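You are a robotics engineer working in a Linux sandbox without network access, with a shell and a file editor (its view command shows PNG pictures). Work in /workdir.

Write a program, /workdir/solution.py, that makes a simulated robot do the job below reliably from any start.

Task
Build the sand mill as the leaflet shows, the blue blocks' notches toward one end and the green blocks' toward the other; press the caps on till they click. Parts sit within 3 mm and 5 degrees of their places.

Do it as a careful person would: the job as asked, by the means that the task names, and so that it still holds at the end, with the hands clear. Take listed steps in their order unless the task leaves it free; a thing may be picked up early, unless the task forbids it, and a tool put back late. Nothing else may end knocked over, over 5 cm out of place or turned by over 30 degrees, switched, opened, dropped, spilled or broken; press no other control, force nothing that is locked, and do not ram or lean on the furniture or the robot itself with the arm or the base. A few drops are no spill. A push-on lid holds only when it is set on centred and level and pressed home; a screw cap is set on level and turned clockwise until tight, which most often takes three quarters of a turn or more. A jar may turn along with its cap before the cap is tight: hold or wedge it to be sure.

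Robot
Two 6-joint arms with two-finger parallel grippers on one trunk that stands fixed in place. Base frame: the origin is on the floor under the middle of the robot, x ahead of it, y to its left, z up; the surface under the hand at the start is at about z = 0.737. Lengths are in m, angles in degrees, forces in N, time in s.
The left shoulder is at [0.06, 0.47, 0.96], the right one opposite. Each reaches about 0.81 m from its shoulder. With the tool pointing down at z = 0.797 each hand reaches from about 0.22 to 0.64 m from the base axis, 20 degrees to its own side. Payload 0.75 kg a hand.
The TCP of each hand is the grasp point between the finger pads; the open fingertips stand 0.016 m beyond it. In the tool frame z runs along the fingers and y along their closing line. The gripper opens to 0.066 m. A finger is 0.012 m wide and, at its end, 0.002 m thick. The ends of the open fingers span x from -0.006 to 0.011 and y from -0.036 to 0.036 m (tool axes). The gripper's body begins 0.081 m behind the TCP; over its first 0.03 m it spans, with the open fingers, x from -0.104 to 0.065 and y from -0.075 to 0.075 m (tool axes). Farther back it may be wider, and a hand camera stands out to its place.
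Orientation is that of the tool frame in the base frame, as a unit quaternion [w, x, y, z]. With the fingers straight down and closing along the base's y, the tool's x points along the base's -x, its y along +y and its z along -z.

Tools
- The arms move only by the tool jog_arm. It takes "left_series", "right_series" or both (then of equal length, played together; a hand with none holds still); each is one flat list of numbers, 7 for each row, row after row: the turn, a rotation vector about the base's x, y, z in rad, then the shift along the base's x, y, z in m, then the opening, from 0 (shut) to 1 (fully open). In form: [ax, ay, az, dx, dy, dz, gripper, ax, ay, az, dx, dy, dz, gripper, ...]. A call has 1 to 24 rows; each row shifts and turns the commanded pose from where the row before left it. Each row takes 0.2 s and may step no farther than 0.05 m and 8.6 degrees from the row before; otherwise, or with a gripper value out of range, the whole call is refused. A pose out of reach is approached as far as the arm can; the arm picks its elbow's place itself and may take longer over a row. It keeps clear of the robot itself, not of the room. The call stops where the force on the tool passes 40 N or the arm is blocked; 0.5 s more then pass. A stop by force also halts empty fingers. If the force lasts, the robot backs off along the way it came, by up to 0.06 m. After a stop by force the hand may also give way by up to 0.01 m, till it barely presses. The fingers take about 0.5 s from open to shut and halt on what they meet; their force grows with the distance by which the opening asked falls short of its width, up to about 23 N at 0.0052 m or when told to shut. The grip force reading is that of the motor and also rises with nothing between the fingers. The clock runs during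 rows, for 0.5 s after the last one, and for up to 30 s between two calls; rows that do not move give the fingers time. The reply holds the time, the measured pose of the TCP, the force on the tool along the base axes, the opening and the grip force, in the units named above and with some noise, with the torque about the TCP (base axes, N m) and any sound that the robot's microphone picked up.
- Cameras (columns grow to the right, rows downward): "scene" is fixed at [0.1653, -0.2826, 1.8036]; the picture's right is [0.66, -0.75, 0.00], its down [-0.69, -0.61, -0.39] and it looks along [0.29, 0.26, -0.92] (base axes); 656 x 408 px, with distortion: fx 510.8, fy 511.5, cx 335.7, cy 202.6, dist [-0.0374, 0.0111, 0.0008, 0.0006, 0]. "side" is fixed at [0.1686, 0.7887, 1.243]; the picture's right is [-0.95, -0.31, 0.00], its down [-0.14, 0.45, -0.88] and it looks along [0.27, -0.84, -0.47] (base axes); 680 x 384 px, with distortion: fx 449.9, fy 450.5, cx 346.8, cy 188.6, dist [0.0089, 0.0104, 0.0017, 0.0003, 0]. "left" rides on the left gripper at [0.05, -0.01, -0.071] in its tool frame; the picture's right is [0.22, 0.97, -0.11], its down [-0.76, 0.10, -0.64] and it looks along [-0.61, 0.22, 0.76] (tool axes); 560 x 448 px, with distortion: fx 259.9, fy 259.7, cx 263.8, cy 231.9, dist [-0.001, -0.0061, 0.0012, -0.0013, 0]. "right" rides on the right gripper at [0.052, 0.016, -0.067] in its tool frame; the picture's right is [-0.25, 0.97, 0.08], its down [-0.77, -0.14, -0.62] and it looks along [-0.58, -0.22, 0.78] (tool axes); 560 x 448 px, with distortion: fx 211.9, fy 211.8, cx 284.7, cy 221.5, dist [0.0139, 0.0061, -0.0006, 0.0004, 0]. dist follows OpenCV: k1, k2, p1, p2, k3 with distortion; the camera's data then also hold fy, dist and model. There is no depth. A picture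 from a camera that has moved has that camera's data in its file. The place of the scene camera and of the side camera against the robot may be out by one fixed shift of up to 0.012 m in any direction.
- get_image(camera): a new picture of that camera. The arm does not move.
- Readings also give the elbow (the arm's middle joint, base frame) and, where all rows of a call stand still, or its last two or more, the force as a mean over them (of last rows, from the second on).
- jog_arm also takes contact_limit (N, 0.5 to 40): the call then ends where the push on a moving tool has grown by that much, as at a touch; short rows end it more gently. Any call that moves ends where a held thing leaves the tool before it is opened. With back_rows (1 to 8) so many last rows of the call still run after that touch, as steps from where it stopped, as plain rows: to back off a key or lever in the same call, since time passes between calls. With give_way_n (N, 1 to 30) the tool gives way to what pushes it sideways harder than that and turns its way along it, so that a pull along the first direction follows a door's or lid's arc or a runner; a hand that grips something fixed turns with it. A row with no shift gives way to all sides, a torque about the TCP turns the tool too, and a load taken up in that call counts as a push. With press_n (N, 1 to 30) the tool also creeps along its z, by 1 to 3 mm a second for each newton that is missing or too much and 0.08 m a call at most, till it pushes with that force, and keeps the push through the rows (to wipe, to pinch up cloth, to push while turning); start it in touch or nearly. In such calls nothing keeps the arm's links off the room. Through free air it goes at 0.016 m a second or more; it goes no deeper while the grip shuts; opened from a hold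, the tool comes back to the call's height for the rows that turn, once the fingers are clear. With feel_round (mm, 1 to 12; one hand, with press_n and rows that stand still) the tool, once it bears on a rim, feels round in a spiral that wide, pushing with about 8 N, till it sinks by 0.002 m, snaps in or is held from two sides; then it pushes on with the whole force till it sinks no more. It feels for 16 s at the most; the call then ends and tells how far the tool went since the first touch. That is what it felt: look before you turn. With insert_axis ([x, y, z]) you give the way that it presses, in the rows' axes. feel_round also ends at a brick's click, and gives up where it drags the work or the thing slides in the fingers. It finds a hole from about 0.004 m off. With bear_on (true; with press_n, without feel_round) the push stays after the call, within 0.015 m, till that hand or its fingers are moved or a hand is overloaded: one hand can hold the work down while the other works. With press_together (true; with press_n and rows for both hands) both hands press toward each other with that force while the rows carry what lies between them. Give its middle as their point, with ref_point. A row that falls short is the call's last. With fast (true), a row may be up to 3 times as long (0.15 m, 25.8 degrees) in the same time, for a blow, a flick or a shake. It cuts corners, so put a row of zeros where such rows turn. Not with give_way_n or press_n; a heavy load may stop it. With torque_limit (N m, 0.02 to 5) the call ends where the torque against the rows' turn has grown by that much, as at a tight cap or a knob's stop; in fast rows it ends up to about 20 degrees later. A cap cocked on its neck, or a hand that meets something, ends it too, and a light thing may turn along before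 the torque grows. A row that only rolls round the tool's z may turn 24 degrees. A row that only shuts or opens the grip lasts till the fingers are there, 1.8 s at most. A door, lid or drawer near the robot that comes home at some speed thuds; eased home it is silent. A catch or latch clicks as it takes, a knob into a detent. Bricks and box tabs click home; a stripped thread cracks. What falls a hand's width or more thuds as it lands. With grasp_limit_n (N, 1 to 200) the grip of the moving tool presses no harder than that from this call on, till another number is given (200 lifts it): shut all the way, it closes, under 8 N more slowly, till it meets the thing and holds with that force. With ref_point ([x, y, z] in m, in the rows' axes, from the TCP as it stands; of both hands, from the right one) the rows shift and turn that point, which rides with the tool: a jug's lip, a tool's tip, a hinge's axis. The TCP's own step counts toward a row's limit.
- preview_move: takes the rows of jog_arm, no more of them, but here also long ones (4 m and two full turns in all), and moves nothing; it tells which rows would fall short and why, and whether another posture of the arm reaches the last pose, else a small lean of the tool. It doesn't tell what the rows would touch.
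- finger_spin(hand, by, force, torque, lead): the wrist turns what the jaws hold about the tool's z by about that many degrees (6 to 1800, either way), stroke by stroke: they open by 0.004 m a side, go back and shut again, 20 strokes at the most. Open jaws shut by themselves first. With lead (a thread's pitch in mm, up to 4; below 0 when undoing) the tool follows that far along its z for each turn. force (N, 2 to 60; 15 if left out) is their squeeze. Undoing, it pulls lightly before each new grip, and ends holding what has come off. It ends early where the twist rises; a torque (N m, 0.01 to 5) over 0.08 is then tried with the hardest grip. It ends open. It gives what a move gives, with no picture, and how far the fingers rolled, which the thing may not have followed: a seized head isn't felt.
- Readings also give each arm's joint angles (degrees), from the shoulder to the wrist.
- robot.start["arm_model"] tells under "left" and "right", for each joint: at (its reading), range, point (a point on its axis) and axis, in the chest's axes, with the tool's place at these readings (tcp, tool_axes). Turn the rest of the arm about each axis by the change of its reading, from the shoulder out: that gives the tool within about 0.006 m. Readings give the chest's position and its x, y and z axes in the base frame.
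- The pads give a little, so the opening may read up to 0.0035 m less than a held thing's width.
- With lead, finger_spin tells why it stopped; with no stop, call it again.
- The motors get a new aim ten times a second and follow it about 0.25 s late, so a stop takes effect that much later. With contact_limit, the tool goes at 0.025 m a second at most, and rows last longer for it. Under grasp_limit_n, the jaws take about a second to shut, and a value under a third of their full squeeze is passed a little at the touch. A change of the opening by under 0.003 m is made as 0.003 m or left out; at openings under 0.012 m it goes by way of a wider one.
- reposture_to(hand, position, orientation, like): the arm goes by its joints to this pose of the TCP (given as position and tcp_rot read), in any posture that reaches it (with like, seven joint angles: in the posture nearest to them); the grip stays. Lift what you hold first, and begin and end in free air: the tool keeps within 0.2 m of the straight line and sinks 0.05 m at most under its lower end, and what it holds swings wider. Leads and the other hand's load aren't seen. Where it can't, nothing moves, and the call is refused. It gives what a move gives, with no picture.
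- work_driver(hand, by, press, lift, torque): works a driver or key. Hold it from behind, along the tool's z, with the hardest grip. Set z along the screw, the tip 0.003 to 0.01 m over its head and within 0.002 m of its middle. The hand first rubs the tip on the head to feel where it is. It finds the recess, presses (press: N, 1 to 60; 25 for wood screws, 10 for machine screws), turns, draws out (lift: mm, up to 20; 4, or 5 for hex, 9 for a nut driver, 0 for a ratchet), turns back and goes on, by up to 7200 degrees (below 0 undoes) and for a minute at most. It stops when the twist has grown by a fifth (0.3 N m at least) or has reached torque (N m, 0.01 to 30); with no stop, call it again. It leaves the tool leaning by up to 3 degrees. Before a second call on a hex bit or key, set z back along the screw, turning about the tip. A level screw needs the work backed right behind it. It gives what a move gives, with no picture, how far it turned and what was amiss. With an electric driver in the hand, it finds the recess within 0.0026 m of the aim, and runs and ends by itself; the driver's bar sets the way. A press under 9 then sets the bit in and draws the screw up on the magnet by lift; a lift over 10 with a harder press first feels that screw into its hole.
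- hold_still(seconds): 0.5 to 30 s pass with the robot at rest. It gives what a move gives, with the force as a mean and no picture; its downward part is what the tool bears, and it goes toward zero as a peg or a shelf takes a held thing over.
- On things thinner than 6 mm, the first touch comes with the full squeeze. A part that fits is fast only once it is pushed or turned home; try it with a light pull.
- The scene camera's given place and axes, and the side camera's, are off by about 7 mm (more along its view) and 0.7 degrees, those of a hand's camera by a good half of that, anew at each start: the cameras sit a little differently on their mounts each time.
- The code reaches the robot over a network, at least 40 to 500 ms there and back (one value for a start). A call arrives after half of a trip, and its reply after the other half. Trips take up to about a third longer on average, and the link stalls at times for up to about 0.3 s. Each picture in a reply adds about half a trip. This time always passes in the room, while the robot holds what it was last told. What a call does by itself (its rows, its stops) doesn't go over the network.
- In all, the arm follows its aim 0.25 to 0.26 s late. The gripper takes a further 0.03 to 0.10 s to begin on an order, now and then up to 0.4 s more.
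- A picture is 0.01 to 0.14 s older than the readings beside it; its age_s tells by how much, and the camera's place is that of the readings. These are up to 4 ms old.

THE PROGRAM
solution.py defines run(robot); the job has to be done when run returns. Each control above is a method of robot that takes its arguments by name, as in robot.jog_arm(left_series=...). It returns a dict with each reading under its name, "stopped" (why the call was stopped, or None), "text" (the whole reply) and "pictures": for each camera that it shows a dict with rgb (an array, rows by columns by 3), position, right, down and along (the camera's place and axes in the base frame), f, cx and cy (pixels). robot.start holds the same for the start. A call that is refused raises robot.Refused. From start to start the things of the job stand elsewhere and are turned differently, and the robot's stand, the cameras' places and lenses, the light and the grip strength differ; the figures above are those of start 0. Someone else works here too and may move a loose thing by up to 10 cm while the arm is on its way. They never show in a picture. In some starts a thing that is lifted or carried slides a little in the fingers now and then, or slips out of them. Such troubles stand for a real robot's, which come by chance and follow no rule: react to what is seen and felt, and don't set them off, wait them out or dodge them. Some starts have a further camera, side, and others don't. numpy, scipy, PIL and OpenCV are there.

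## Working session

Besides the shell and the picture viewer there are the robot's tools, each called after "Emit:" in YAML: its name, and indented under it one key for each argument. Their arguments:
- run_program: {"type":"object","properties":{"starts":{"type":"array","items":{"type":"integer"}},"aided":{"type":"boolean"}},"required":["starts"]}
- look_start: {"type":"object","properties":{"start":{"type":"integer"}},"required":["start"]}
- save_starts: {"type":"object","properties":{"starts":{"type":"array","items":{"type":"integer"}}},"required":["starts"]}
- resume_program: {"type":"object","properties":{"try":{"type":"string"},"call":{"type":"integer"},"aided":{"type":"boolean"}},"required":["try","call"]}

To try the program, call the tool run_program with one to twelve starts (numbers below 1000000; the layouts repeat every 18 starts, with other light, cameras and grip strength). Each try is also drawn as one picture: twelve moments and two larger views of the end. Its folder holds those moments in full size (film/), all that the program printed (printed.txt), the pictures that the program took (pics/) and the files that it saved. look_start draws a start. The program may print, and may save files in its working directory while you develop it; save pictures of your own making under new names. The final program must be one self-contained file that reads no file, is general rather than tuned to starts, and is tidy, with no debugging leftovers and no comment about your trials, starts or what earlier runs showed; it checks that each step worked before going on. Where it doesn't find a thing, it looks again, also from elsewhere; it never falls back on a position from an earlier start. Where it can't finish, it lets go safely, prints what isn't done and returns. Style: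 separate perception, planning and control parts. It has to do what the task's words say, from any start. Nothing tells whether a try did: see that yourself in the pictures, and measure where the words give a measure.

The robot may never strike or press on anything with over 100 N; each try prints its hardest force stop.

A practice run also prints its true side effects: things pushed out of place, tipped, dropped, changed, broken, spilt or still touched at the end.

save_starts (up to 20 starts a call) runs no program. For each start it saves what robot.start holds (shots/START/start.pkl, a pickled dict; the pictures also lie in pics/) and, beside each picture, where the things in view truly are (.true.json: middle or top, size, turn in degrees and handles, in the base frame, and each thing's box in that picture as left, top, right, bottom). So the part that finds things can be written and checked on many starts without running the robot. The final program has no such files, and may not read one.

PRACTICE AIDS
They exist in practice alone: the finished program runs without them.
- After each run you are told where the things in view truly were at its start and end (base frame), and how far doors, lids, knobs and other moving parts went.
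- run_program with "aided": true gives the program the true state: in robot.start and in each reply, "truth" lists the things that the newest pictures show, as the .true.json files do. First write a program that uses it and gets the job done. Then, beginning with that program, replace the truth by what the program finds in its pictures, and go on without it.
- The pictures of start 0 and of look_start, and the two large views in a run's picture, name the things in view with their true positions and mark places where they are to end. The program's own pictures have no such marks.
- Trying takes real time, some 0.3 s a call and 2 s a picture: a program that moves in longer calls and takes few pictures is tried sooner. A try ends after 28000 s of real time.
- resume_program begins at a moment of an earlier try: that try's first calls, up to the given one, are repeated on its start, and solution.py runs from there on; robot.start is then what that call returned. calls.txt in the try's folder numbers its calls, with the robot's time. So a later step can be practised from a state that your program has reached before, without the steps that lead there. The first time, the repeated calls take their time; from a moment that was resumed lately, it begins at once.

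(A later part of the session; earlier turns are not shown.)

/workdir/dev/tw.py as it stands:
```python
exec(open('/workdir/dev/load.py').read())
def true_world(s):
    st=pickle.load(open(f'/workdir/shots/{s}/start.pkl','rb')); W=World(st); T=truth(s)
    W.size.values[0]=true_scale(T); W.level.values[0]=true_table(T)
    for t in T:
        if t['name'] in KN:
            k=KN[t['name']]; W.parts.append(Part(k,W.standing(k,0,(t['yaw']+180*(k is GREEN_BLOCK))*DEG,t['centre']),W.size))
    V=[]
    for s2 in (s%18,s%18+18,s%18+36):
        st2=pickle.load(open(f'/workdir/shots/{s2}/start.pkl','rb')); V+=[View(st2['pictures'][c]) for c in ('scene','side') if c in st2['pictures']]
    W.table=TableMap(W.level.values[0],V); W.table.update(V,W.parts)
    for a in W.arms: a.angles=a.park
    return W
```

```bash
cd /workdir && cat src/75_handling.py
```

```text
# =====================================================================================
# Control: handling one part
# =====================================================================================

class Handling:
    """Carries out a transfer."""

    def __init__(self, crew, transfer):
        self.crew, self.world, self.transfer = crew, crew.world, transfer
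        self.arm, self.part, self.grasp = transfer.arm, transfer.part, transfer.grasp
        self.drive = crew.drives[self.arm]
        self.cameras = [self.arm.name]
        self.lifted = None    # the posture over the place that the part came from

    def run(self):
        try:
            if self.part.kind is BASE:
                self.drag()
            elif self.part.seat:
                self.push_home()
            else:
                self.take()
                self.insert() if self.transfer.seat else self.put_down()
        except Setback:
            self.back_out()
            raise

    def back_out(self):
        """Set down what is still held; else draw the hand clear and have the part looked for."""
        for way_of_letting_go in (self.set_aside, self.lay_down):
            if self.arm.load and self.drive.gripped is not None:
                with contextlib.suppress(Setback):
                    return way_of_letting_go()
        if not self.part.seat:
            self.world.lose(self.part)
        self.release()

    def observe(self, **options):
        views = self.crew.observe(self.cameras, self.part, **options)
        if self.arm.load and norm(self.slippage() / spreads(11, 9)) > 1:
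            raise Setback(f"the {self.part.kind.name} has slid in the fingers")
        return views

    def slippage(self):
        scale = self.world.scale
        return miss_at(inverse(self.arm.hold), self.grasp.tool(scale), self.grasp.spot * scale)

    def check_surroundings(self, views):
        self.world.audit(views)
        if self.world.last_seen:
            raise Setback(f"the {next(iter(self.world.last_seen)).name} has been moved")

    def seize(self):
        """Go to the part, watching it, and shut the fingers on it. Returns its pose in the tool's frame."""
        crew, arm, part, scale = self.crew, self.arm, self.part, self.world.scale
        grip = self.transfer.symmetry @ self.grasp.tool(scale, coming=True)
        planned = part.frame @ grip
        crew.park(self.world.other(arm))
        self.drive.opening = self.grasp.opening(scale)
        crew.go(arm, self.transfer.way_in[0])
        back = arm.tool(self.transfer.way_in[0])[:3, 3] - planned[:3, 3]
        for offset in [40] * int(norm(back) > 70 * MM) + [18] * self.grasp.snug + [0]:
            self.check_surroundings(self.observe(reaches=(12, 6, 3, 2)))
            if norm(twist_between(planned, part.frame @ grip) / spreads(8, 10)) > 1:
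                raise Setback(f"the {part.kind.name} has been moved")
            target = shifted(part.frame @ grip, offset * MM * unit(back))
            crew.glide(arm, target)
            if self.grasp.snug:
                self.drive.settle(target, target[:3, 3], spreads(2, 1), tries=5)
        self.observe()
        target = part.frame @ grip
        self.drive.settle(target, target[:3, 3], spreads(2.5, 2), tries=4)
        self.drive.grip(0.0)
        if not -5 * MM < arm.opening - self.grasp.width * scale < 3 * MM:
            raise Setback(f"the fingers didn't shut on the {part.kind.name}")
        self.drive.gripped = arm.opening
        in_plane = twist_between(pose(), inverse(arm.tool()) @ target) * (0, 1, 0, 1, 0, 1)
        return twisted(pose(), in_plane) @ inverse(self.grasp.tool(scale))

    def take(self):
        self.arm.hold = self.seize()
        self.arm.load = self.part
        self.crew.glide(self.arm, shifted(self.arm.tool(), self.transfer.lift * UP), 12 * MM)
        self.lifted = self.arm.angles

    def check_hold(self):
        """See how the part sits in the fingers. If it has slid (True), make sure that it can still go to its place."""
        arm, transfer = self.arm, self.transfer
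        if not self.world.find_hold(arm, self.crew.look(arm.name)) and self.part.kind is not CAP:    # fingers may hide a cap
            raise Setback(f"the {self.part.kind.name} isn't seen in the fingers")
        if norm(self.slippage() / spreads(5, 4)) < 1:
            return False
        place = self.world.seat_frame(transfer.seat) if transfer.seat else transfer.place
        if (transfer.seat and norm(self.slippage()[3:]) > 7 * MM) or not transfer.redirect([place], 0.0, transfer.rise):
            raise Setback(f"the {self.part.kind.name} has slid too far in the fingers")
        self.grasp = self.grasp.as_held(arm.hold, self.world.scale)
        return True

    def release(self):
        """Open the fingers and draw the hand clear."""
        arm, world = self.arm, self.world
        world.carry_loads()
        arm.load = None
        self.drive.grip(self.grasp.opening(world.scale))
        obstacles = surroundings(world, self.grasp.snug and self.part) + world.other(arm).bodies()
        gap = clearances(arm.bodies(arm.angles[None]), obstacles)[0]
        way, _ = way_out(arm, arm.tool(), arm.opening, obstacles, min(gap, TIGHT) - 3 * MM)
        if way is None:
            way = passable(arm, line(arm, arm.tool(), -50 * MM * arm.tool()[:3, 2]))
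        if len(way) > 1:
            self.drive.follow(way[1:], 16 * MM)

    def drag(self):
        """Slide the base by a post, a little raised. It may swivel in the fingers, so it is watched on the way."""
        world, arm, base = self.world, self.arm, self.part
        hold = self.seize()
        tools = shifted(slide(base.frame, self.transfer.goal) @ inverse(hold), 6 * MM * UP)
        for leg in np.array_split(passable(arm, arm.solve(tools)), 3):
            self.drive.follow([arm.angles, *leg], 8 * MM)
            self.crew.glide(arm, shifted(arm.tool(), (base.frame - arm.tool() @ hold)[2, 3] * UP), 4 * MM)
            carried, post = arm.tool() @ hold, carry(arm.tool(), PINCH[None])[0]
            swivelled = pose(turn(2, np.array([0, -12, 12, -24, 24, -36, 36]) * DEG), post) @ shifted(carried, -post)
            base.frame = world.standing(BASE, 0, heading(carried), carried[:3, 3])
            if not world.refit(self.crew.look(arm.name), base, world.standing(BASE, 0, heading(swivelled), swivelled[:, :3, 3])):
                raise Setback("the base hasn't followed the hand")
            if abs(wrap(heading(base.frame) - heading(carried))) > 12 * DEG:
                break
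        self.release()
        self.observe(reaches=WIDE)

    def goal_at(self, height):
        return shifted(self.transfer.goal, height * UP)

    def tool_at(self, height):
        """The tool's pose that holds the part so far above its goal."""
        return self.goal_at(height) @ inverse(self.arm.hold)

    def height(self):
        """How far above its goal the part is, at the end that has farthest to go."""
        corners = self.part.shape.outline * self.world.scale
        return (carry(self.arm.tool() @ self.arm.hold, corners) - carry(self.transfer.goal, corners))[:, 2].max()

    def carry_over(self):
        posture = self.arm.solve(self.tool_at(self.transfer.rise))
        if not np.isfinite(posture).all():
            raise Setback(f"the place of the {self.part.kind.name} is out of reach")
        self.crew.go(self.arm, posture)

    def bring(self):
        self.check_hold()
        self.carry_over()
        if self.check_hold():
            self.carry_over()

    def put_down(self):
        self.bring()
        self.crew.glide(self.arm, self.tool_at(8 * MM), 12 * MM)
        self.crew.glide(self.arm, self.tool_at(-2 * MM), 5 * MM)
        self.release()
        self.part.frame = self.transfer.place
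        self.part.stance = self.world.stance_of(self.part)
        self.observe(reaches=WIDE)

    def set_aside(self):
        """Lift the part clear of the mill, and put it on the table instead."""
        arm, transfer = self.arm, self.transfer
        if transfer.seat and in_the_way(self.world, self.part):
            self.crew.glide(arm, shifted(arm.tool(), (transfer.rise - self.height()) * UP), 10 * MM)
        transfer.seat, self.cameras = None, [arm.name]
        self.crew.park(self.world.other(arm))
        for stance in table_stances(self.part.kind):
            if transfer.redirect(*clearings(self.world, self.part, stance), LIFT):
                return self.put_down()
        raise Setback(f"no place for the {self.part.kind.name}")

    def lay_down(self):
        """Take the part back, lower it as it hangs till it rests on something, and let go."""
        arm = self.arm
        if self.lifted is not None:
            with contextlib.suppress(Setback):
                self.crew.go(arm, self.lifted)
        while self.part.at(arm.tool() @ arm.hold).place(self.part.shape.corners)[:, 2].min() > self.world.table.level:
            target = shifted(arm.tool(), -8 * MM * UP)
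            self.crew.glide(arm, target, 5 * MM)
            if arm.tool()[2, 3] - target[2, 3] > 5 * MM:
                break
        self.release()
        self.world.lose(self.part)

    def post_observer(self):
        """Bring the other hand's camera to where it sees the part meet the mill."""
        world, arm, seat = self.world, self.arm, self.transfer.seat
        entry = self.goal_at(seat.travel * world.scale)
        hover = arm.solve(self.tool_at(seat.travel * world.scale + 5 * MM))
        column = line(arm, self.tool_at(0.0), self.transfer.rise * UP, 50 * MM)
        retreat = line(arm, self.tool_at(0.0), -0.1 * self.tool_at(0.0)[:3, 2], 50 * MM)
        swept = [body for angles in np.vstack([column, retreat]) if np.isfinite(angles).all() for body in arm.bodies(angles)]
        points = self.part.at(entry).place(self.part.kind.coat[:40])
        observer = world.other(arm)
        posture = plan_viewpoint(world, observer, entry[:3, 3], points, arm.bodies(hover), 20,
                                 other_eyes=[(arm.tool(hover) @ arm.mount)[:3, 3]], keep_clear=swept)
        if posture is None or plan_path(world, observer, posture) is None:
            self.cameras += list(world.fixed_cameras)
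        else:
            self.crew.drives[observer].opening = FULL_OPENING
            self.crew.go(observer, posture)
            self.cameras.append(observer.name)

    def observe_at_mill(self, **options):
        """Measure the part against the mill; for a cap, against its post's tip above all."""
        world, seat = self.world, self.transfer.seat
        landmarks = [world.base] + [part for part in world.of_kind(BRIDGE) if part.seat]
        focus = self.goal_at(seat.travel * world.scale)[:3, 3] if seat.kind is CAP else None
        return self.observe(landmarks=landmarks, focus=focus, **options)

    def align(self, height, aside):
        """Hold the part square over its seat."""
        half_span = norm(self.part.shape.high - self.part.shape.low) / 2
        across = 0.6 if self.part.kind is CAP else 1.0
        tolerances = spreads(min(1.25 * MM / half_span / DEG, 3.0), np.array([across, across, 2.5]))
        for _ in range(4):
            self.drive.settle(shifted(self.tool_at(height), aside), self.goal_at(height)[:3, 3], tolerances, tries=6)
            self.observe_at_mill()
            goal = shifted(self.goal_at(height), aside)
            if norm(twist_between(self.arm.tool() @ self.arm.hold, goal) / tolerances) < 1.3:
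                return

    def lower(self, aside):
        """Go down till the part is at its seat (True) or something holds it up."""
        aim = max(self.height() - 14 * MM, 0.0)
        self.crew.glide(self.arm, shifted(self.tool_at(aim), aside), 4 * MM)
        self.observe_at_mill()
        while self.height() < aim + 4.5 * MM:
            if not aim:
                return True
            aim = max(aim - 20 * MM, 0.0)
            self.crew.glide(self.arm, self.tool_at(aim), 9 * MM)
        self.observe_at_mill()
        return self.height() < 4.5 * MM

    def press(self, clicks):
        """Bear down harder and harder till the cap has clicked, and ease off."""
        angles, point, force = self.arm.angles, self.part.middle, 0
        while self.drive.clicks == clicks and force < 36:
            force += 6
            self.drive.bear_down(angles, point, force - np.array([4, 2, 0, 0]))
        if self.drive.clicks > clicks:
            self.arm.load, self.part.seat, self.part.fast = None, self.transfer.seat, True
        self.drive.bear_down(self.arm.angles, point, np.linspace(force, 0, 4))

    def insert(self):
        world, part, clicks = self.world, self.part, self.drive.clicks
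        self.bring()
        self.post_observer()
        world.audit(self.observe_at_mill(reaches=WIDE))
        hover = self.transfer.seat.travel * world.scale + 6 * MM
        for attempt in range(10):
            aside = turn(2, 137.5 * DEG * attempt)[:, 0] * 0.6 * MM * np.sqrt(max(attempt - 1, 0))
            self.crew.glide(self.arm, shifted(self.tool_at(hover), aside), 10 * MM)
            self.align(hover, aside)
            if self.lower(aside):
                break
            hover = min(self.height(), self.transfer.seat.travel * world.scale) + 6 * MM
        else:
            raise Setback(f"the {part.kind.name} doesn't go on")
        if not part.fast:
            self.press(clicks)
        self.release()
        if not part.seat:
            part.stance = None
            self.observe_at_mill()
            world.note_if_seated(part)
        if not part.seat:
            raise Setback(f"the {part.kind.name} doesn't sit right")

    def push_home(self):
        """Press a cap that is already on its post with the shut fingertips."""
        tool = self.grasp.tool(self.world.scale)
        tips = carry(tool, FINGERTIP)
        tip = tips[tips[:, 2] < tips[:, 2].min() + MM].mean(0)
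        self.arm.hold = inverse(shifted(tool, self.part.shape.high * self.world.scale * UP - tip))
        self.crew.park(self.world.other(self.arm))
        self.drive.opening = 0.0
        self.carry_over()
        self.post_observer()
        self.observe_at_mill(reaches=WIDE)
        self.crew.glide(self.arm, self.tool_at(6 * MM), 10 * MM)
        self.align(6 * MM, np.zeros(3))
        clicks = self.drive.clicks
        self.crew.glide(self.arm, self.tool_at(0.0), 4 * MM)
        self.press(clicks)
        self.crew.glide(self.arm, self.tool_at(self.transfer.rise))
        if not self.part.fast:
            raise Setback("the cap doesn't click")
```

```bash
cd /workdir && cat src/60_control.py src/70_crew.py
```

```text
# =====================================================================================
# Control: driving soft joints that sag and stick
# =====================================================================================

class Setback(Exception):
    """A step didn't work out; the scene has to be looked at again."""


class Drive:
    """Moves one arm so that its readings follow given joint angles."""

    SAG = np.array([0.0, 0.17, 0.11, 0.6, 0.35, 0.0]) * DEG            # per N m
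    PLAY = np.array([0.2, 0.27, 0.38, 0.12, 0.08, 0.2]) * DEG          # by which a joint trails its aim
    PLAY_UNDER_LOAD = np.array([0.0, 0.05, 0.0, 0.0, 0.0, 0.0]) * DEG  # per N m
    LONGEST_ROW = np.array([[8.4 * DEG], [49 * MM]])

    def __init__(self, robot, arm):
        self.robot, self.arm = robot, arm
        self.command, self.in_command = None, False    # the commanded pose, and whether it is known for sure
        self.opening = FULL_OPENING
        self.trims = np.zeros((2, 6))    # learnt additions to the aim, going back and going forth
        self.gripped = None              # the opening at which the fingers met what they hold
        self.clicks = 0

    def _aims(self, path, leans, loads=0.0):
        """The poses to command, with each joint leaning from -1 to 1 against its friction and bearing a further load."""
        torques = weight_torques(link_frames(self.arm.shoulder, path)) + loads
        play = self.PLAY + self.PLAY_UNDER_LOAD * abs(torques)
        trims = self.trims.mean(0) + leans * np.diff(self.trims, axis=0) / 2
        return link_frames(self.arm.shoulder, path - self.SAG * torques + leans * play + trims)[-1]

    def _set_command(self, command):
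        """Rows are relative, and long moves and stops shift their sum; this sets the commanded pose outright."""
        self.command = command
        with contextlib.suppress(self.robot.Refused):
            self.arm.read(self.robot.reposture_to(
                hand=self.arm.name, position=command[:3, 3].tolist(), like=self.arm.readings,
                orientation=np.roll(Rotation.from_matrix(command[:3, :3]).as_quat(), 1).tolist()))
            self.in_command = True

    def _send(self, aims):
        if not self.in_command:
            self._set_command(self._aims(self.arm.angles[None], 0)[0])
        aims = np.concatenate([slide(start, end, int(norm(twist_between(start, end).reshape(2, 3) / self.LONGEST_ROW).max()) + 2)[1:]
                               for start, end in zip([self.command, *aims], aims)])
        for first in range(0, len(aims), 24):
            poses = np.concatenate([[self.command], aims[first:first + 24]])
            rows = np.column_stack([twist_between(poses[:-1], poses[1:]).round(7),
                                    np.full(len(poses) - 1, self.opening / FULL_OPENING)])
            try:
                reply = self.robot.jog_arm(**{self.arm.name + "_series": rows.ravel().tolist()})
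            except self.robot.Refused as refusal:
                raise Setback(f"a move was refused: {refusal}") from refusal
            self.arm.read(reply)
            trouble = reply["stopped"] or ("out of reach" if "out of reach" in reply["text"] else "")
            self.command, self.in_command = poses[-1], not trouble
            self.clicks += bool(re.search(r"heard.*(snap|click)", reply["text"]))
            if self.gripped is not None and ("left the tool" in trouble or self.arm.opening < self.gripped / 2 - 0.3 * MM):
                self.gripped, trouble = None, "the part slipped out of the fingers"
            if trouble:
                raise Setback(f"{self.arm.name} arm: {trouble}")

    def follow(self, waypoints, step=40 * MM, learn=0.0):
        """Go through joint angles, the tool by at most a step in each row."""
        path = [self.arm.angles]
        for waypoint in waypoints:
            tools = self.arm.tool(np.linspace(path[-1], waypoint, 9))
            twists = 8 * twist_between(tools[:-1], tools[1:])
            rows = max(norm(twists[:, 3:]).max() / step, norm(twists[:, :3]).max() / min(5.5 * DEG, 8 * step),
                       abs(waypoint - path[-1]).max() / (8 * DEG))
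            path.extend(np.linspace(path[-1], waypoint, int(rows) + 2)[1:])
        leans = [np.zeros(6)]
        for change in np.diff(path, axis=0):
            leans.append((leans[-1] + change / (0.05 * DEG)).clip(-1, 1))
        leans[0] = leans[1]
        aims = self._aims(np.array(path), np.array(leans))
        self._send(np.concatenate([aims, aims[-1:]]) if step > 10 * MM else aims)
        if step > 20 * MM:
            self._set_command(self.command)
        shares = np.array([1 - leans[-1], 1 + leans[-1]]) / 2
        self.trims += learn * (0.25 + 0.75 * shares) * (path[-1] - self.arm.angles).clip(-0.5 * DEG, 0.5 * DEG)
        self.trims = self.trims.clip(-0.7 * DEG, 0.7 * DEG)

    def settle(self, target, point, tolerances, tries=10):
        """Nudge the tool till its turn, and its shift at a point, are within tolerances of a pose."""
        for _ in range(tries):
            miss = miss_at(self.arm.tool(), target, point) / tolerances
            if norm(miss) < 1:
                return
            effects = jacobian(self.arm.frames(self.arm.angles), point) / tolerances[:, None]
            self.follow([self.arm.angles + fewest_joints(effects, miss)], 5 * MM, learn=0.35)
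            if norm(miss_at(self.arm.tool(), target, point)[3:]) > 9 * MM:
                raise Setback(f"something is in the {self.arm.name} hand's way")

    def bear_down(self, angles, point, forces):
        """From a posture in which the tool rests on a point, push straight down with one force after the other."""
        loads = np.outer(forces, UP @ jacobian(self.arm.frames(angles), point)[3:])
        self._send(self._aims(np.tile(angles, (len(forces), 1)), (-loads * self.SAG / self.PLAY).clip(-1, 1), loads))

    def grip(self, opening):
        self.opening, self.gripped = opening, None
        self._send(np.array([self.command] * 3))


def miss_at(frame, target, point):
    """The twist that takes a frame to its target, with the shift as it is at a point near the target."""
    twist = twist_between(frame, target)
    twist[3:] += np.cross(twist[:3], point - target[:3, 3])
    return twist


def fewest_joints(effects, miss):
    """Joint steps that undo a miss. No heavy joint moves without need, since each move scatters."""
    best, least = None, np.inf
    for heavy in itertools.product((0, 1), repeat=3):
        moved = effects * (heavy + (1, 1, 1))
        step = np.linalg.solve(moved.T @ moved + np.eye(6) / (3 * DEG) ** 2, moved.T @ miss)
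        left = np.sum((miss - moved @ step) ** 2) + np.sum((moved * 0.1 * DEG) ** 2)
        if left < least:
            best, least = step, left
    return best


# =====================================================================================
# Control: getting about and looking around
# =====================================================================================

LOOKOUTS = np.array([
    # a hand camera's x and y, those of what it looks at, its roll; y counts toward the arm's own side
    (0.27, 0.20, 0.50, 0.02, -35), (0.36, 0.22, 0.42, 0.00, 0), (0.45, 0.26, 0.36, 0.04, 35),
    (0.38, 0.41, 0.34, -0.02, -120), (0.33, 0.44, 0.38, 0.22, 0), (0.25, 0.53, 0.38, 0.57, 80),
    (0.23, 0.53, 0.58, 0.42, 90)])


class Crew:
    """Both arms and all cameras."""

    def __init__(self, robot):
        self.robot, self.world = robot, World(robot.start)
        self.drives = {arm: Drive(robot, arm) for arm in self.world.arms}

    def look(self, *cameras):
        self.world.carry_loads()
        return [self.world.view(name, self.robot.get_image(camera=name)["pictures"][name]) for name in cameras]

    def go(self, arm, posture):
        arm.slack = np.zeros(6)
        self.world.carry_loads()
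        path = plan_path(self.world, arm, posture)
        if path is None:
            raise Setback(f"no free path for the {arm.name} arm")
        self.drives[arm].follow(path, (28 if arm.load else 40) * MM, learn=0.2)

    def park(self, *arms):
        for arm in arms:
            if abs(arm.angles - arm.park).max() > 3 * DEG:
                self.go(arm, arm.park)

    def glide(self, arm, tool, step=15 * MM):
        """Take the tool straight to a pose."""
        twist = twist_between(arm.tool(), tool)
        path = arm.solve(slide(arm.tool(), tool, int(1.05 * norm(twist[3:]) / step) + 2)[1:])
        if not np.isfinite(path).all():
            raise Setback(f"the {arm.name} arm can't go straight there")
        self.drives[arm].follow(path, step, learn=0.2)

    def tour(self, arm, height=1.1):
        """Go from lookout to lookout, high over the table, halting at each."""
        for x, y, ahead, aside, roll in LOOKOUTS * (1, arm.side, 1, arm.side, arm.side):
            posture = arm.solve(arm.aim_camera(np.array([x, y, height]), np.array([ahead, aside, 0.76]), roll * DEG))
            if np.isfinite(posture).all():
                path = plan_path(self.world, arm, posture) if self.world.table else [posture]
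                if path:
                    self.drives[arm].follow(path, learn=0.2)
                    yield self.look(arm.name)[0]

    def check_mount(self, arm):
        shots = []
        for share in (1 / 3, 2 / 3, 1):
            self.drives[arm].grip(share * FULL_OPENING)
            shots.append((self.robot.get_image(camera=arm.name)["pictures"][arm.name], arm.opening))
        return calibrate_mount(arm, shots)

    def survey(self):
        """Calibrate the arms and the cameras, and find the parts."""
        world = self.world
        for arm, drive in self.drives.items():
            drive.follow([arm.angles - (0, 8 * DEG, 0, 0, 0, 0), arm.park])
        views = self.look(*world.fixed_cameras)
        for height in (1.1, 1.07, 1.14):
            for arm, drive in self.drives.items():
                tour, mounted = [], False
                for view in self.tour(arm, height):
                    tour.append(view)
                    mounted = mounted or (len(tour) > 4 and self.check_mount(arm))
                drive.follow([arm.park])
                for view in tour:
                    view.frame, view.clear = arm.tool(view.angles) @ arm.mount, arm.lens.clear
                views += tour
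            if world.register(views):
                world.calibrate(views)
                for kind in KINDS:
                    world.discover(kind, views)
                world.calibrate(views)
                world.fixed_cameras = {name: view.frame for name, view in zip(world.fixed_cameras, views)}
                world.table = TableMap(world.level.values[0], views)
                world.table.update(views, world.parts)
                world.last_seen = dict.fromkeys(world.missing())
                return
        raise Setback("the mill's base wasn't found")

    def observe(self, cameras, part, landmarks=(), **options):
        """Bring the pose of a part up to date, and that of the mill if some of its parts are given as landmarks."""
        world, views = self.world, self.look(*cameras)
        matches = world.track(views, [part, *landmarks], **options)
        for arm in world.arms:
            if arm.load is part and not borne_out(part, matches[part]) and world.find_hold(arm, views):
                matches = world.track(views, [part, *landmarks], **options)
        if landmarks and not any(borne_out(each, matches[each]) for each in landmarks):
            world.lose(world.base)
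            raise Setback("the mill isn't where it was")
        if not borne_out(part, matches[part]):
            raise Setback(f"the {part.kind.name} isn't where it was")
        return views

    def inspect(self, spot, radius, distance, count):
        """So many views of the surroundings of a spot, from different sides."""
        world, views = self.world, []
        points = spot + radius * spins(2, 8)[:, :3, 0]
        for arm in sorted(world.arms, key=lambda arm: norm(arm.shoulder[:3, 3] - spot)):
            while len(views) < count:
                posture = plan_viewpoint(world, arm, spot, points, world.parts + world.other(arm).bodies(), 58, distance,
                                         [view.frame[:3, 3] for view in views], [Body(ROOM, pose(None, spot), Numbers(radius / ROOM.high[0]))])
                if posture is None or plan_path(world, arm, posture) is None:
                    break
                self.go(arm, posture)
                views += self.look(arm.name)
            self.park(arm)
        return views

    def find(self, kind):
        """Look for a missing part: where it was last, where its colour shows, and all over the table."""
        world = self.world
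        hints = [frame for frame in [world.last_seen.pop(kind, None)] if frame is not None]
        radius = norm(kind.shape.high - kind.shape.low) / 3
        self.park(*world.arms)
        views = self.look(*world.fixed_cameras)
        for frame in hints:
            views += self.inspect(frame[:3, 3], 60 * MM, 0.26, 1)
        if kind is world.next_seat().kind:
            hints.append(world.seat_frame(world.next_seat()))
        for height in (1.1, 1.06, 1.14):
            for spot in world.likely_spots(kind, views) + [frame[:3, 3] for frame in hints]:
                near = self.inspect(spot, radius, 0.14 + 1.5 * radius, 2)
                if world.rediscover(kind, views + near, hints):
                    world.table.update(views + near, world.parts)
                    return True
            views = self.look(*world.fixed_cameras)
            for arm in world.arms:
                views += self.tour(arm, height)
                self.park(arm)
        return False

    def refresh(self):
        """See whether things are still where they were, and look for those that aren't."""
        world = self.world
        views = self.look(*world.fixed_cameras)
        world.audit(views)
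        if not world.refit(views, world.base, [world.base.frame]):
            world.lose(world.base)
        needed = world.next_seat().kind
        if needed in world.missing() and all(part.seat and part.fast for part in world.of_kind(needed)):
            world.last_seen.setdefault(needed)
        for kind in KINDS:
            while kind in world.last_seen:
                if self.find(kind) and kind in world.missing():
                    world.last_seen[kind] = None
        for arm in world.arms:
            arm.slack = np.zeros(6)
```

Emit:
run_program:
  starts: [136,137,138,139,140,141,142,143]
  aided: true

```text
start 136: the program ran to its end; ended at 1140 s after 824 calls; force stops 0; side effects: none; picture: runs/025_start136/film.png
truly, at the start (base frame, m): mill base middle [0.467, -0.049, 0.84], turned -153.0 degrees; blue side block middle [0.284, 0.121, 0.771], turned 80.0 degrees; blue side block middle [0.504, 0.137, 0.771], turned 177.0 degrees; green side block middle [0.369, 0.168, 0.784], turned 68.0 degrees; green side block middle [0.223, -0.068, 0.784], turned -52.0 degrees; red paddle wheel middle [0.289, -0.295, 0.797], turned 80.0 degrees; yellow paddle wheel middle [0.273, -0.388, 0.797], turned 80.0 degrees; mill bridge middle [0.493, -0.196, 0.763], turned -168.0 degrees; sand hopper middle [0.475, -0.39, 0.773], turned -129.0 degrees; post cap middle [0.459, 0.212, 0.755], turned -114.0 degrees; post cap middle [0.409, 0.094, 0.755], turned -3.0 degrees; post cap middle [0.471, 0.072, 0.755], turned 175.0 degrees; post cap middle [0.351, 0.341, 0.755], turned -15.0 degrees; sand pail handle middle [0.718, -0.552, 0.874], turned to 93.0 degrees (shut 93.0, open -93.0); sand pail middle [0.751, -0.514, 0.817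], turned -41.0 degrees; wheel rest middle [0.282, -0.339, 0.774], turned -100.0 degrees
truly, at the end (base frame, m): mill base middle [0.321, -0.05, 0.84], turned 166.0 degrees; blue side block middle [0.313, -0.083, 0.787], turned -14.0 degrees; blue side block middle [0.33, -0.015, 0.787], turned -14.0 degrees; green side block middle [0.33, -0.015, 0.851], turned -14.0 degrees; green side block middle [0.312, -0.083, 0.851], turned -14.0 degrees; red paddle wheel middle [0.337, -0.052, 0.804], turned 165.0 degrees; yellow paddle wheel middle [0.307, -0.045, 0.881], turned -15.0 degrees; mill bridge middle [0.322, -0.05, 0.907], turned 166.0 degrees; sand hopper middle [0.322, -0.05, 0.944], turned 166.0 degrees; post cap middle [0.356, -0.095, 0.934], turned -47.0 degrees; post cap middle [0.286, -0.004, 0.934], turned -45.0 degrees; post cap middle [0.269, -0.073, 0.934], turned 159.0 degrees; post cap middle [0.374, -0.027, 0.934], turned 60.0 degrees; wheel rest middle [0.281, -0.34, 0.774], turned -100.0 degrees
truly, parts that move: sand pail handle turns from 93 (shut) to -93 (open) degrees: 93 at the start, 93 to 93 on the way, 93 at the end
Setback: the cap doesn't go on
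The sand mill is built.
cpu 111 pics 315 calls 824 setbacks 2

start 137: the program ran to its end; ended at 1068 s after 740 calls; force stops 0; side effects: none; picture: runs/025_start137/film.png
truly, at the start (base frame, m): mill base middle [0.402, -0.169, 0.839], turned 175.0 degrees; blue side block middle [0.562, 0.278, 0.767], turned -137.0 degrees; blue side block middle [0.341, 0.116, 0.767], turned 94.0 degrees; green side block middle [0.259, 0.087, 0.781], turned 102.0 degrees; green side block middle [0.436, 0.028, 0.781], turned 30.0 degrees; red paddle wheel middle [0.322, -0.322, 0.794], turned 102.0 degrees; yellow paddle wheel middle [0.343, -0.419, 0.794], turned 102.0 degrees; mill bridge middle [0.518, -0.37, 0.759], turned -99.0 degrees; sand hopper middle [0.584, -0.596, 0.769], turned -114.0 degrees; post cap middle [0.475, 0.216, 0.75], turned -174.0 degrees; post cap middle [0.567, 0.146, 0.75], turned -5.0 degrees; post cap middle [0.343, 0.336, 0.75], turned -16.0 degrees; post cap middle [0.413, 0.113, 0.75], turned -156.0 degrees; wheel rest middle [0.332, -0.368, 0.77], turned -78.0 degrees; leaflet middle [0.742, -0.192, 0.872], turned -87.0 degrees
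truly, at the end (base frame, m): mill base middle [0.354, -0.049, 0.839], turned 156.0 degrees; blue side block middle [0.369, -0.015, 0.784], turned 157.0 degrees; blue side block middle [0.339, -0.083, 0.784], turned 157.0 degrees; green side block middle [0.34, -0.083, 0.851], turned 156.0 degrees; green side block middle [0.37, -0.015, 0.851], turned 157.0 degrees; red paddle wheel middle [0.34, -0.042, 0.802], turned -24.0 degrees; yellow paddle wheel middle [0.369, -0.055, 0.883], turned 156.0 degrees; mill bridge middle [0.354, -0.049, 0.91], turned -24.0 degrees; sand hopper middle [0.354, -0.049, 0.949], turned -24.0 degrees; post cap middle [0.326, 0.004, 0.939], turned -11.0 degrees; post cap middle [0.296, -0.064, 0.939], turned 13.0 degrees; post cap middle [0.383, -0.102, 0.939], turned -126.0 degrees; post cap middle [0.413, -0.034, 0.939], turned -78.0 degrees; wheel rest middle [0.332, -0.368, 0.77], turned -78.0 degrees
truly, parts that move: sand pail handle turns from 93 (shut) to -93 (open) degrees: 93 at the start, 93 to 93 on the way, 93 at the end
Setback: the cap isn't where it was
The sand mill is built.
cpu 101 pics 257 calls 740 setbacks 1

start 138: the program ran to its end; ended at 1010 s after 660 calls; force stops 0; side effects: none; picture: runs/025_start138/film.png
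truly, at the start (base frame, m): mill base middle [0.457, 0.006, 0.847], turned -84.0 degrees; blue side block middle [0.587, 0.272, 0.773], turned 7.0 degrees; blue side block middle [0.445, 0.198, 0.773], turned -79.0 degrees; green side block middle [0.299, 0.242, 0.786], turned 89.0 degrees; green side block middle [0.213, 0.218, 0.786], turned 101.0 degrees; red paddle wheel middle [0.427, -0.215, 0.8], turned 68.0 degrees; yellow paddle wheel middle [0.388, -0.31, 0.8], turned 68.0 degrees; mill bridge middle [0.559, -0.295, 0.764], turned -97.0 degrees; sand hopper middle [0.564, -0.441, 0.775], turned -22.0 degrees; post cap middle [0.335, 0.084, 0.755], turned -90.0 degrees; post cap middle [0.398, 0.205, 0.755], turned -153.0 degrees; post cap middle [0.492, 0.342, 0.755], turned 103.0 degrees; post cap middle [0.427, 0.443, 0.755], turned 91.0 degrees; wheel rest middle [0.409, -0.26, 0.776], turned -112.0 degrees; leaflet middle [0.73, 0.008, 0.883], turned -90.0 degrees
truly, at the end (base frame, m): mill base middle [0.292, 0.002, 0.847], turned -105.0 degrees; blue side block middle [0.33, -0.008, 0.79], turned 75.0 degrees; blue side block middle [0.256, 0.012, 0.79], turned 75.0 degrees; green side block middle [0.329, -0.008, 0.859], turned 74.0 degrees; green side block middle [0.256, 0.012, 0.859], turned 75.0 degrees; red paddle wheel middle [0.297, 0.019, 0.809], turned 75.0 degrees; yellow paddle wheel middle [0.287, -0.014, 0.892], turned -105.0 degrees; mill bridge middle [0.293, 0.003, 0.919], turned -105.0 degrees; sand hopper middle [0.293, 0.003, 0.96], turned 75.0 degrees; post cap middle [0.268, 0.059, 0.949], turned 177.0 degrees; post cap middle [0.316, -0.055, 0.949], turned 28.0 degrees; post cap middle [0.243, -0.035, 0.949], turned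 -101.0 degrees; post cap middle [0.342, 0.039, 0.949], turned -179.0 degrees; wheel rest middle [0.408, -0.26, 0.776], turned -112.0 degrees
truly, parts that move: sand pail handle turns from 93 (shut) to -93 (open) degrees: 93 at the start, 93 to 93 on the way, 93 at the end
The sand mill is built.
cpu 100 pics 232 calls 660 setbacks 0

start 139: the program ran to its end; ended at 1153 s after 783 calls; force stops 0; side effects: none; picture: runs/025_start139/film.png
truly, at the start (base frame, m): mill base middle [0.473, -0.068, 0.825], turned -157.0 degrees; blue side block middle [0.531, 0.208, 0.757], turned -110.0 degrees; blue side block middle [0.449, 0.166, 0.757], turned -92.0 degrees; green side block middle [0.368, 0.085, 0.769], turned -77.0 degrees; green side block middle [0.64, 0.042, 0.769], turned -87.0 degrees; red paddle wheel middle [0.333, -0.28, 0.782], turned 98.0 degrees; yellow paddle wheel middle [0.345, -0.374, 0.782], turned 98.0 degrees; mill bridge middle [0.608, -0.26, 0.749], turned 44.0 degrees; sand hopper middle [0.461, -0.535, 0.759], turned -6.0 degrees; post cap middle [0.36, 0.36, 0.74], turned 29.0 degrees; post cap middle [0.449, 0.074, 0.74], turned -32.0 degrees; post cap middle [0.642, 0.351, 0.74], turned 54.0 degrees; post cap middle [0.534, 0.298, 0.74], turned -83.0 degrees; wheel rest middle [0.339, -0.324, 0.76], turned -82.0 degrees
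truly, at the end (base frame, m): mill base middle [0.369, -0.051, 0.825], turned -102.0 degrees; blue side block middle [0.335, -0.044, 0.772], turned 78.0 degrees; blue side block middle [0.404, -0.059, 0.772], turned 78.0 degrees; green side block middle [0.404, -0.059, 0.836], turned 78.0 degrees; green side block middle [0.335, -0.043, 0.836], turned 78.0 degrees; red paddle wheel middle [0.373, -0.035, 0.79], turned -102.0 degrees; yellow paddle wheel middle [0.365, -0.065, 0.867], turned -103.0 degrees; mill bridge middle [0.368, -0.051, 0.892], turned 78.0 degrees; sand hopper middle [0.368, -0.05, 0.93], turned 78.0 degrees; post cap middle [0.413, -0.014, 0.919], turned -121.0 degrees; post cap middle [0.394, -0.102, 0.919], turned -35.0 degrees; post cap middle [0.344, 0.001, 0.919], turned 4.0 degrees; post cap middle [0.325, -0.087, 0.919], turned 147.0 degrees; wheel rest middle [0.339, -0.324, 0.76], turned -82.0 degrees
truly, parts that move: sand pail handle turns from 93 (shut) to -93 (open) degrees: 93 at the start, 93 to 93 on the way, 93 at the end
Setback: the base isn't where it was
The sand mill is built.
cpu 120 pics 281 calls 783 setbacks 1

start 140: the program ran to its end; ended at 703 s after 339 calls; force stops 0; side effects: none; picture: runs/025_start140/film.png
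truly, at the start (base frame, m): mill base middle [0.391, -0.145, 0.836], turned -69.0 degrees; blue side block middle [0.224, 0.081, 0.763], turned -85.0 degrees; blue side block middle [0.587, 0.006, 0.763], turned -95.0 degrees; green side block middle [0.388, 0.148, 0.776], turned 104.0 degrees; green side block middle [0.607, 0.194, 0.776], turned 99.0 degrees; red paddle wheel middle [0.33, -0.34, 0.79], turned 83.0 degrees; yellow paddle wheel middle [0.318, -0.44, 0.79], turned 83.0 degrees; mill bridge middle [0.507, -0.418, 0.754], turned -68.0 degrees; sand hopper middle [0.596, -0.563, 0.765], turned 35.0 degrees; post cap middle [0.44, 0.259, 0.745], turned -35.0 degrees; post cap middle [0.387, 0.25, 0.745], turned -115.0 degrees; post cap middle [0.354, 0.096, 0.745], turned 38.0 degrees; post cap middle [0.633, 0.304, 0.745], turned -76.0 degrees; wheel rest middle [0.325, -0.387, 0.766], turned -97.0 degrees
truly, at the end (base frame, m): mill base middle [0.333, -0.081, 0.836], turned -90.0 degrees; blue side block middle [0.37, -0.081, 0.779], turned 90.0 degrees; blue side block middle [0.652, -0.125, 0.746], turned -86.0 degrees; green side block middle [0.388, 0.148, 0.776], turned 104.0 degrees; green side block middle [0.607, 0.194, 0.776], turned 99.0 degrees; red paddle wheel middle [0.33, -0.34, 0.79], turned 83.0 degrees; yellow paddle wheel middle [0.318, -0.44, 0.79], turned 83.0 degrees; mill bridge middle [0.507, -0.418, 0.754], turned -68.0 degrees; sand hopper middle [0.596, -0.563, 0.765], turned 35.0 degrees; post cap middle [0.44, 0.259, 0.745], turned -35.0 degrees; post cap middle [0.387, 0.25, 0.745], turned -115.0 degrees; post cap middle [0.354, 0.096, 0.745], turned 38.0 degrees; post cap middle [0.633, 0.304, 0.745], turned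 -76.0 degrees; wheel rest middle [0.325, -0.387, 0.766], turned -97.0 degrees
truly, parts that move: sand pail handle turns from 93 (shut) to -93 (open) degrees: 93 at the start, 93 to 93 on the way, 93 at the end
Setback: right arm: the part slipped out of the fingers
Setback: no way to fit the blue block
Setback: no way to fit the blue block
Setback: no way to fit the blue block
Setback: no way to fit the blue block
Setback: no way to fit the blue block
Setback: no way to fit the blue block
Setback: no way to fit the blue block
Setback: no way to fit the blue block
Setback: no way to fit the blue block
Not fitted: blue block, red wheel, green block, green block, yellow wheel, bridge, cap, cap, cap, cap, hopper
cpu 224 pics 119 calls 339 setbacks 10

start 141: the program ran to its end; ended at 859 s after 526 calls; force stops 0; side effects: none; picture: runs/025_start141/film.png
truly, at the start (base frame, m): mill base middle [0.362, -0.082, 0.83], turned -97.0 degrees; blue side block middle [0.371, 0.187, 0.766], turned -84.0 degrees; blue side block middle [0.542, 0.064, 0.766], turned 33.0 degrees; green side block middle [0.456, 0.17, 0.778], turned -50.0 degrees; green side block middle [0.459, -0.131, 0.778], turned 88.0 degrees; red paddle wheel middle [0.3, -0.288, 0.79], turned 84.0 degrees; yellow paddle wheel middle [0.291, -0.376, 0.79], turned 84.0 degrees; mill bridge middle [0.436, -0.341, 0.759], turned -39.0 degrees; sand hopper middle [0.39, -0.533, 0.768], turned 81.0 degrees; post cap middle [0.22, 0.07, 0.751], turned -101.0 degrees; post cap middle [0.223, 0.303, 0.751], turned 161.0 degrees; post cap middle [0.464, -0.002, 0.751], turned 17.0 degrees; post cap middle [0.567, 0.186, 0.751], turned -32.0 degrees; wheel rest middle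 [0.296, -0.329, 0.769], turned -96.0 degrees
truly, at the end (base frame, m): mill base middle [0.361, -0.08, 0.83], turned -96.0 degrees; blue side block middle [0.394, -0.083, 0.781], turned 84.0 degrees; blue side block middle [0.328, -0.077, 0.781], turned 85.0 degrees; green side block middle [0.328, -0.077, 0.841], turned 85.0 degrees; green side block middle [0.394, -0.083, 0.841], turned 84.0 degrees; red paddle wheel middle [0.363, -0.065, 0.797], turned 85.0 degrees; yellow paddle wheel middle [0.359, -0.094, 0.87], turned 85.0 degrees; mill bridge middle [0.361, -0.08, 0.894], turned -95.0 degrees; sand hopper middle [0.361, -0.08, 0.929], turned 84.0 degrees; post cap middle [0.39, -0.126, 0.919], turned -13.0 degrees; post cap middle [0.324, -0.119, 0.919], turned -151.0 degrees; post cap middle [0.332, -0.035, 0.919], turned 9.0 degrees; post cap middle [0.398, -0.041, 0.919], turned -49.0 degrees; wheel rest middle [0.296, -0.33, 0.769], turned -96.0 degrees
truly, parts that move: sand pail handle turns from 93 (shut) to -93 (open) degrees: 93 at the start, 93 to 93 on the way, 93 at the end
The sand mill is built.
cpu 69 pics 195 calls 526 setbacks 0

start 142: the program ran to its end; ended at 954 s after 714 calls; force stops 0; side effects: none; picture: runs/025_start142/film.png
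truly, at the start (base frame, m): mill base middle [0.4, -0.128, 0.826], turned -84.0 degrees; blue side block middle [0.507, 0.192, 0.761], turned -80.0 degrees; blue side block middle [0.424, 0.171, 0.761], turned 102.0 degrees; green side block middle [0.332, 0.159, 0.773], turned -46.0 degrees; green side block middle [0.668, 0.149, 0.773], turned 3.0 degrees; red paddle wheel middle [0.356, -0.309, 0.785], turned 86.0 degrees; yellow paddle wheel middle [0.349, -0.399, 0.785], turned 86.0 degrees; mill bridge middle [0.604, -0.097, 0.753], turned 88.0 degrees; sand hopper middle [0.551, -0.498, 0.763], turned 108.0 degrees; post cap middle [0.414, 0.428, 0.745], turned -50.0 degrees; post cap middle [0.323, 0.328, 0.745], turned 158.0 degrees; post cap middle [0.382, 0.298, 0.745], turned -65.0 degrees; post cap middle [0.686, 0.276, 0.745], turned -9.0 degrees; wheel rest middle [0.352, -0.351, 0.764], turned -94.0 degrees; leaflet middle [0.784, -0.158, 0.863], turned -91.0 degrees
truly, at the end (base frame, m): mill base middle [0.311, -0.004, 0.826], turned -98.0 degrees; blue side block middle [0.277, 0.001, 0.776], turned 82.0 degrees; blue side block middle [0.344, -0.009, 0.776], turned 81.0 degrees; green side block middle [0.344, -0.009, 0.837], turned 82.0 degrees; green side block middle [0.277, 0.001, 0.837], turned 82.0 degrees; red paddle wheel middle [0.311, 0.01, 0.793], turned -98.0 degrees; yellow paddle wheel middle [0.308, -0.019, 0.866], turned -99.0 degrees; mill bridge middle [0.311, -0.004, 0.891], turned 82.0 degrees; sand hopper middle [0.31, -0.004, 0.927], turned 82.0 degrees; post cap middle [0.271, -0.042, 0.917], turned 27.0 degrees; post cap middle [0.351, 0.034, 0.917], turned 86.0 degrees; post cap middle [0.338, -0.052, 0.917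], turned 157.0 degrees; post cap middle [0.284, 0.044, 0.917], turned -65.0 degrees; wheel rest middle [0.352, -0.352, 0.764], turned -94.0 degrees
truly, parts that move: sand pail handle turns from 93 (shut) to -93 (open) degrees: 93 at the start, 93 to 93 on the way, 93 at the end
Setback: left arm: the part slipped out of the fingers
The sand mill is built.
cpu 96 pics 271 calls 714 setbacks 1

start 143: the program ran to its end; ended at 868 s after 597 calls; force stops 0; side effects: none; picture: runs/025_start143/film.png
truly, at the start (base frame, m): mill base middle [0.498, -0.141, 0.828], turned 39.0 degrees; blue side block middle [0.365, 0.137, 0.763], turned -69.0 degrees; blue side block middle [0.451, 0.269, 0.763], turned 95.0 degrees; green side block middle [0.305, -0.013, 0.775], turned 94.0 degrees; green side block middle [0.46, 0.044, 0.775], turned -115.0 degrees; red paddle wheel middle [0.291, -0.229, 0.787], turned 94.0 degrees; yellow paddle wheel middle [0.297, -0.318, 0.787], turned 95.0 degrees; mill bridge middle [0.42, -0.367, 0.755], turned 91.0 degrees; sand hopper middle [0.449, -0.542, 0.765], turned 162.0 degrees; post cap middle [0.539, 0.084, 0.747], turned -126.0 degrees; post cap middle [0.613, 0.104, 0.747], turned -55.0 degrees; post cap middle [0.349, 0.291, 0.747], turned 110.0 degrees; post cap middle [0.271, 0.306, 0.747], turned 20.0 degrees; wheel rest middle [0.294, -0.271, 0.766], turned -86.0 degrees
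truly, at the end (base frame, m): mill base middle [0.373, -0.078, 0.828], turned -23.0 degrees; blue side block middle [0.386, -0.047, 0.778], turned -23.0 degrees; blue side block middle [0.36, -0.109, 0.778], turned -23.0 degrees; green side block middle [0.386, -0.046, 0.838], turned -23.0 degrees; green side block middle [0.361, -0.108, 0.838], turned -23.0 degrees; red paddle wheel middle [0.388, -0.083, 0.795], turned 157.0 degrees; yellow paddle wheel middle [0.359, -0.072, 0.867], turned -23.0 degrees; mill bridge middle [0.373, -0.078, 0.892], turned 157.0 degrees; sand hopper middle [0.374, -0.079, 0.927], turned 157.0 degrees; post cap middle [0.4, -0.125, 0.918], turned -72.0 degrees; post cap middle [0.426, -0.063, 0.918], turned -17.0 degrees; post cap middle [0.321, -0.092, 0.918], turned -164.0 degrees; post cap middle [0.347, -0.03, 0.918], turned 140.0 degrees; wheel rest middle [0.294, -0.272, 0.766], turned -86.0 degrees
truly, parts that move: sand pail handle turns from 93 (shut) to -93 (open) degrees: 93 at the start, 93 to 93 on the way, 93 at the end
Setback: the cap has slid too far in the fingers
The sand mill is built.
cpu 76 pics 225 calls 597 setbacks 1
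```

```bash
cd /workdir && grep -n "TRANSFER\|SETBACK\|found\|FIND" runs/025_start140/log.txt | cut -c1-260 | head -30; cat dev/t_fall.py; cat dev/sim.py
```

```text
9:  70 104 TRANSFER base right table cost 1.2 from [394.8 -147.3] to [345. -75.] spot [-46. -36. 45.] tilt 45 lean 0
28:  91 160 TRANSFER blue block left table cost 15.4 from [228.8 80.3] to [490. 140.] spot [0. 0. 36.] tilt 0 lean -14
46: 113 202 TRANSFER blue block left seat cost 3.6 from [490.2 140.3] to [374.5 -82.8] spot [32. 0. 36.] tilt 56 lean 0
78: 153 251 TRANSFER blue block right table cost 21.3 from [592.4 4.3] to [410. -500.] spot [48. 0. 36.] tilt 40 lean 14
90: 166 283 !!SETBACK right arm: the part slipped out of the fingers
95: 171 288 FIND blue block
96: 189 321 found True 2 [656.8 -127.1 746.2] e[4.8 -2.1 0.2]-0.4 TRUE [([0.37, -0.081, 0.779], 90.0, 0), ([0.652, -0.125, 0.746], -86.0, 90)]
97: 189 321 !!SETBACK no way to fit the blue block
99: 191 321 FIND blue block
100: 208 368 found True 2 [656.6 -127.8 746.2] e[4.6 -2.8 0.2]-0.4 TRUE [([0.37, -0.081, 0.779], 90.0, 0), ([0.652, -0.125, 0.746], -86.0, 90)]
101: 208 368 !!SETBACK no way to fit the blue block
103: 210 368 FIND blue block
104: 227 416 found True 2 [656.6 -127.7 746.2] e[4.6 -2.7 0.2]-0.4 TRUE [([0.37, -0.081, 0.779], 90.0, 0), ([0.652, -0.125, 0.746], -86.0, 90)]
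105: 227 416 !!SETBACK no way to fit the blue block
107: 229 416 FIND blue block
108: 246 464 found True 2 [656.3 -127.7 746.2] e[4.3 -2.7 0.2]-0.4 TRUE [([0.37, -0.081, 0.779], 90.0, 0), ([0.652, -0.125, 0.746], -86.0, 90)]
109: 246 464 !!SETBACK no way to fit the blue block
111: 248 464 FIND blue block
112: 265 513 found True 2 [656.5 -127.9 746.2] e[4.5 -2.9 0.2]-0.4 TRUE [([0.37, -0.081, 0.779], 90.0, 0), ([0.652, -0.125, 0.746], -86.0, 90)]
113: 265 513 !!SETBACK no way to fit the blue block
115: 267 513 FIND blue block
116: 284 562 found True 2 [656.5 -127.7 746.2] e[4.5 -2.7 0.2]-0.4 TRUE [([0.37, -0.081, 0.779], 90.0, 0), ([0.652, -0.125, 0.746], -86.0, 90)]
117: 284 562 !!SETBACK no way to fit the blue block
119: 286 562 FIND blue block
120: 303 611 found True 2 [656.7 -127.8 746.2] e[4.7 -2.8 0.2]-0.4 TRUE [([0.37, -0.081, 0.779], 90.0, 0), ([0.652, -0.125, 0.746], -86.0, 90)]
121: 303 611 !!SETBACK no way to fit the blue block
123: 305 611 FIND blue block
124: 320 654 found True 2 [656.9 -127.9 746.2] e[4.9 -2.9 0.2]-0.5 TRUE [([0.37, -0.081, 0.779], 90.0, 0), ([0.652, -0.125, 0.746], -86.0, 90)]
125: 320 654 !!SETBACK no way to fit the blue block
127: 322 654 FIND blue block
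exec(open('/workdir/dev/sim.py').read())
# SEATS=0,1 STANCES=1,2 N=4 t_fall.py layout
s=int(sys.argv[1]); W,S=stages(s)
def drop(k,seed):
    rng=np.random.default_rng([s,k,seed]); restore(W,S[k][0]); p=W.parts[S[k][1]]; a,b=p.frame[:3,3],W.base.frame[:3,3]
    sts=[int(x) for x in os.environ['STANCES'].split(',')] if os.environ.get('STANCES') else list(table_stances(p.kind)); p.stance=int(rng.choice(sts))
    while True:
        p.frame=W.standing(p.kind,p.stance,rng.uniform(0,6.283),a+(b-a)*rng.choice([0,rng.uniform()])+rng.normal(0,0.025,3))
        sk=p.place(p.shape.skin)
        if all(o.distance(sk).min()>0 and p.distance(o.place(o.shape.skin)).min()>0 for o in W.parts if o is not p) and W.table.from_edge(p.middle[None])[0]>0.01: return p
if __name__=='__main__':
  for k in map(int,os.environ['SEATS'].split(',')):
    for seed in range(int(os.environ.get('N',2))):
        p=drop(k,seed); P=Planner(W); P.siting_steps=0; t0=time.time()
        d='%d/%d/%d %s st%d %s gap%d:'%(s,k,seed,p.kind.name[:3],p.stance,(p.middle[:2]*1000).round(),1000*min(o.distance(p.place(p.shape.skin)).min() for o in W.parts if o is not p))
        print(d,*fill(W,P,LEAFLET[k]),*(fill(W,P,LEAFLET[k+1]) if k in(0,3) and not p.seat and W.seated(LEAFLET[k]) else []),'t%d'%(time.time()-t0),flush=True)
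exec(open('/workdir/dev/tw.py').read())
def desc(W,t):
    a=np.arccos(-(t.part.frame@t.symmetry@t.grasp.tool(W.scale))[2,2])/DEG; b=np.arccos(-(t.goal@t.grasp.tool(W.scale))[2,2])/DEG
    return '%s%s%s(%.0f %d>%d%s)'%('' if t.seat else '*',t.part.kind.name[:3],t.arm.name[0].upper(),t.cost,a,b,'s'*t.grasp.snug+'l'*bool(t.grasp.lean))
def do(W,t):
    a=t.arm; o=t.grasp.opening(W.scale); a.opening=o; G=t.grasp.tool(W.scale); f=desc(W,t)
    if plan_path(W,a,t.way_in[0]) is None: f+='!in'
    if t.part.kind is not BASE:
        t.part.frame=t.part.frame@t.symmetry; a.angles=a.solve(shifted(t.part.frame@t.grasp.tool(W.scale,True),t.lift*UP)); a.load=t.part; a.hold=inverse(G); a.opening=t.grasp.width
        if plan_path(W,a,a.solve(shifted(t.goal@G,t.rise*UP))) is None: f+='!carry'
    a.load=None; goal=t.goal; t.part.frame=goal if t.seat else t.place; t.part.seat=t.seat; t.part.fast|=bool(t.seat); t.part.stance=W.stance_of(t.part); W.carry_loads()
    way,_=way_out(a,goal@G,o,surroundings(W,t.grasp.snug and t.part)); a.angles=way[-1]; a.opening=o
    if plan_path(W,a,a.park) is None: f+='!out'
    a.angles=a.park; return f+('' if t.seat else 's%d'%t.part.stance)
def fill(W,P,seat,most=14):
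    out=[]
    for k in range(most):
        t=P.next_transfer(seat)
        if t is None: return out+['!FAIL']
        out.append(do(W,t))
        if t.seat: return out
    return out+['!LOOP']
def save(W): return [(p.frame,p.seat,p.fast,p.stance) for p in W.parts]
def restore(W,S):
    for p,x in zip(W.parts,S): p.frame,p.seat,p.fast,p.stance=x
def stages(s):
    """cached states before each seat is filled"""
    W=true_world(s); f='/workdir/out/stages%d.pkl'%s
    if not os.path.exists(f) or os.environ.get('FRESH'):
        P=Planner(W); S=[]; out=[]; t0=time.time()
        for seat in LEAFLET:
            while True:
                st=[(a,None if b is None else LEAFLET.index(b),c,d) for a,b,c,d in save(W)]
                t=P.next_transfer(seat); out.append(do(W,t))
                if t.seat: S.append((st,W.parts.index(t.part))); break
        print(s,*out,'t%d'%(time.time()-t0)); pickle.dump(S,open(f,'wb'))
    return W,[([(a,None if b is None else LEAFLET[b],c,d) for a,b,c,d in st],i) for st,i in pickle.load(open(f,'rb'))]
```

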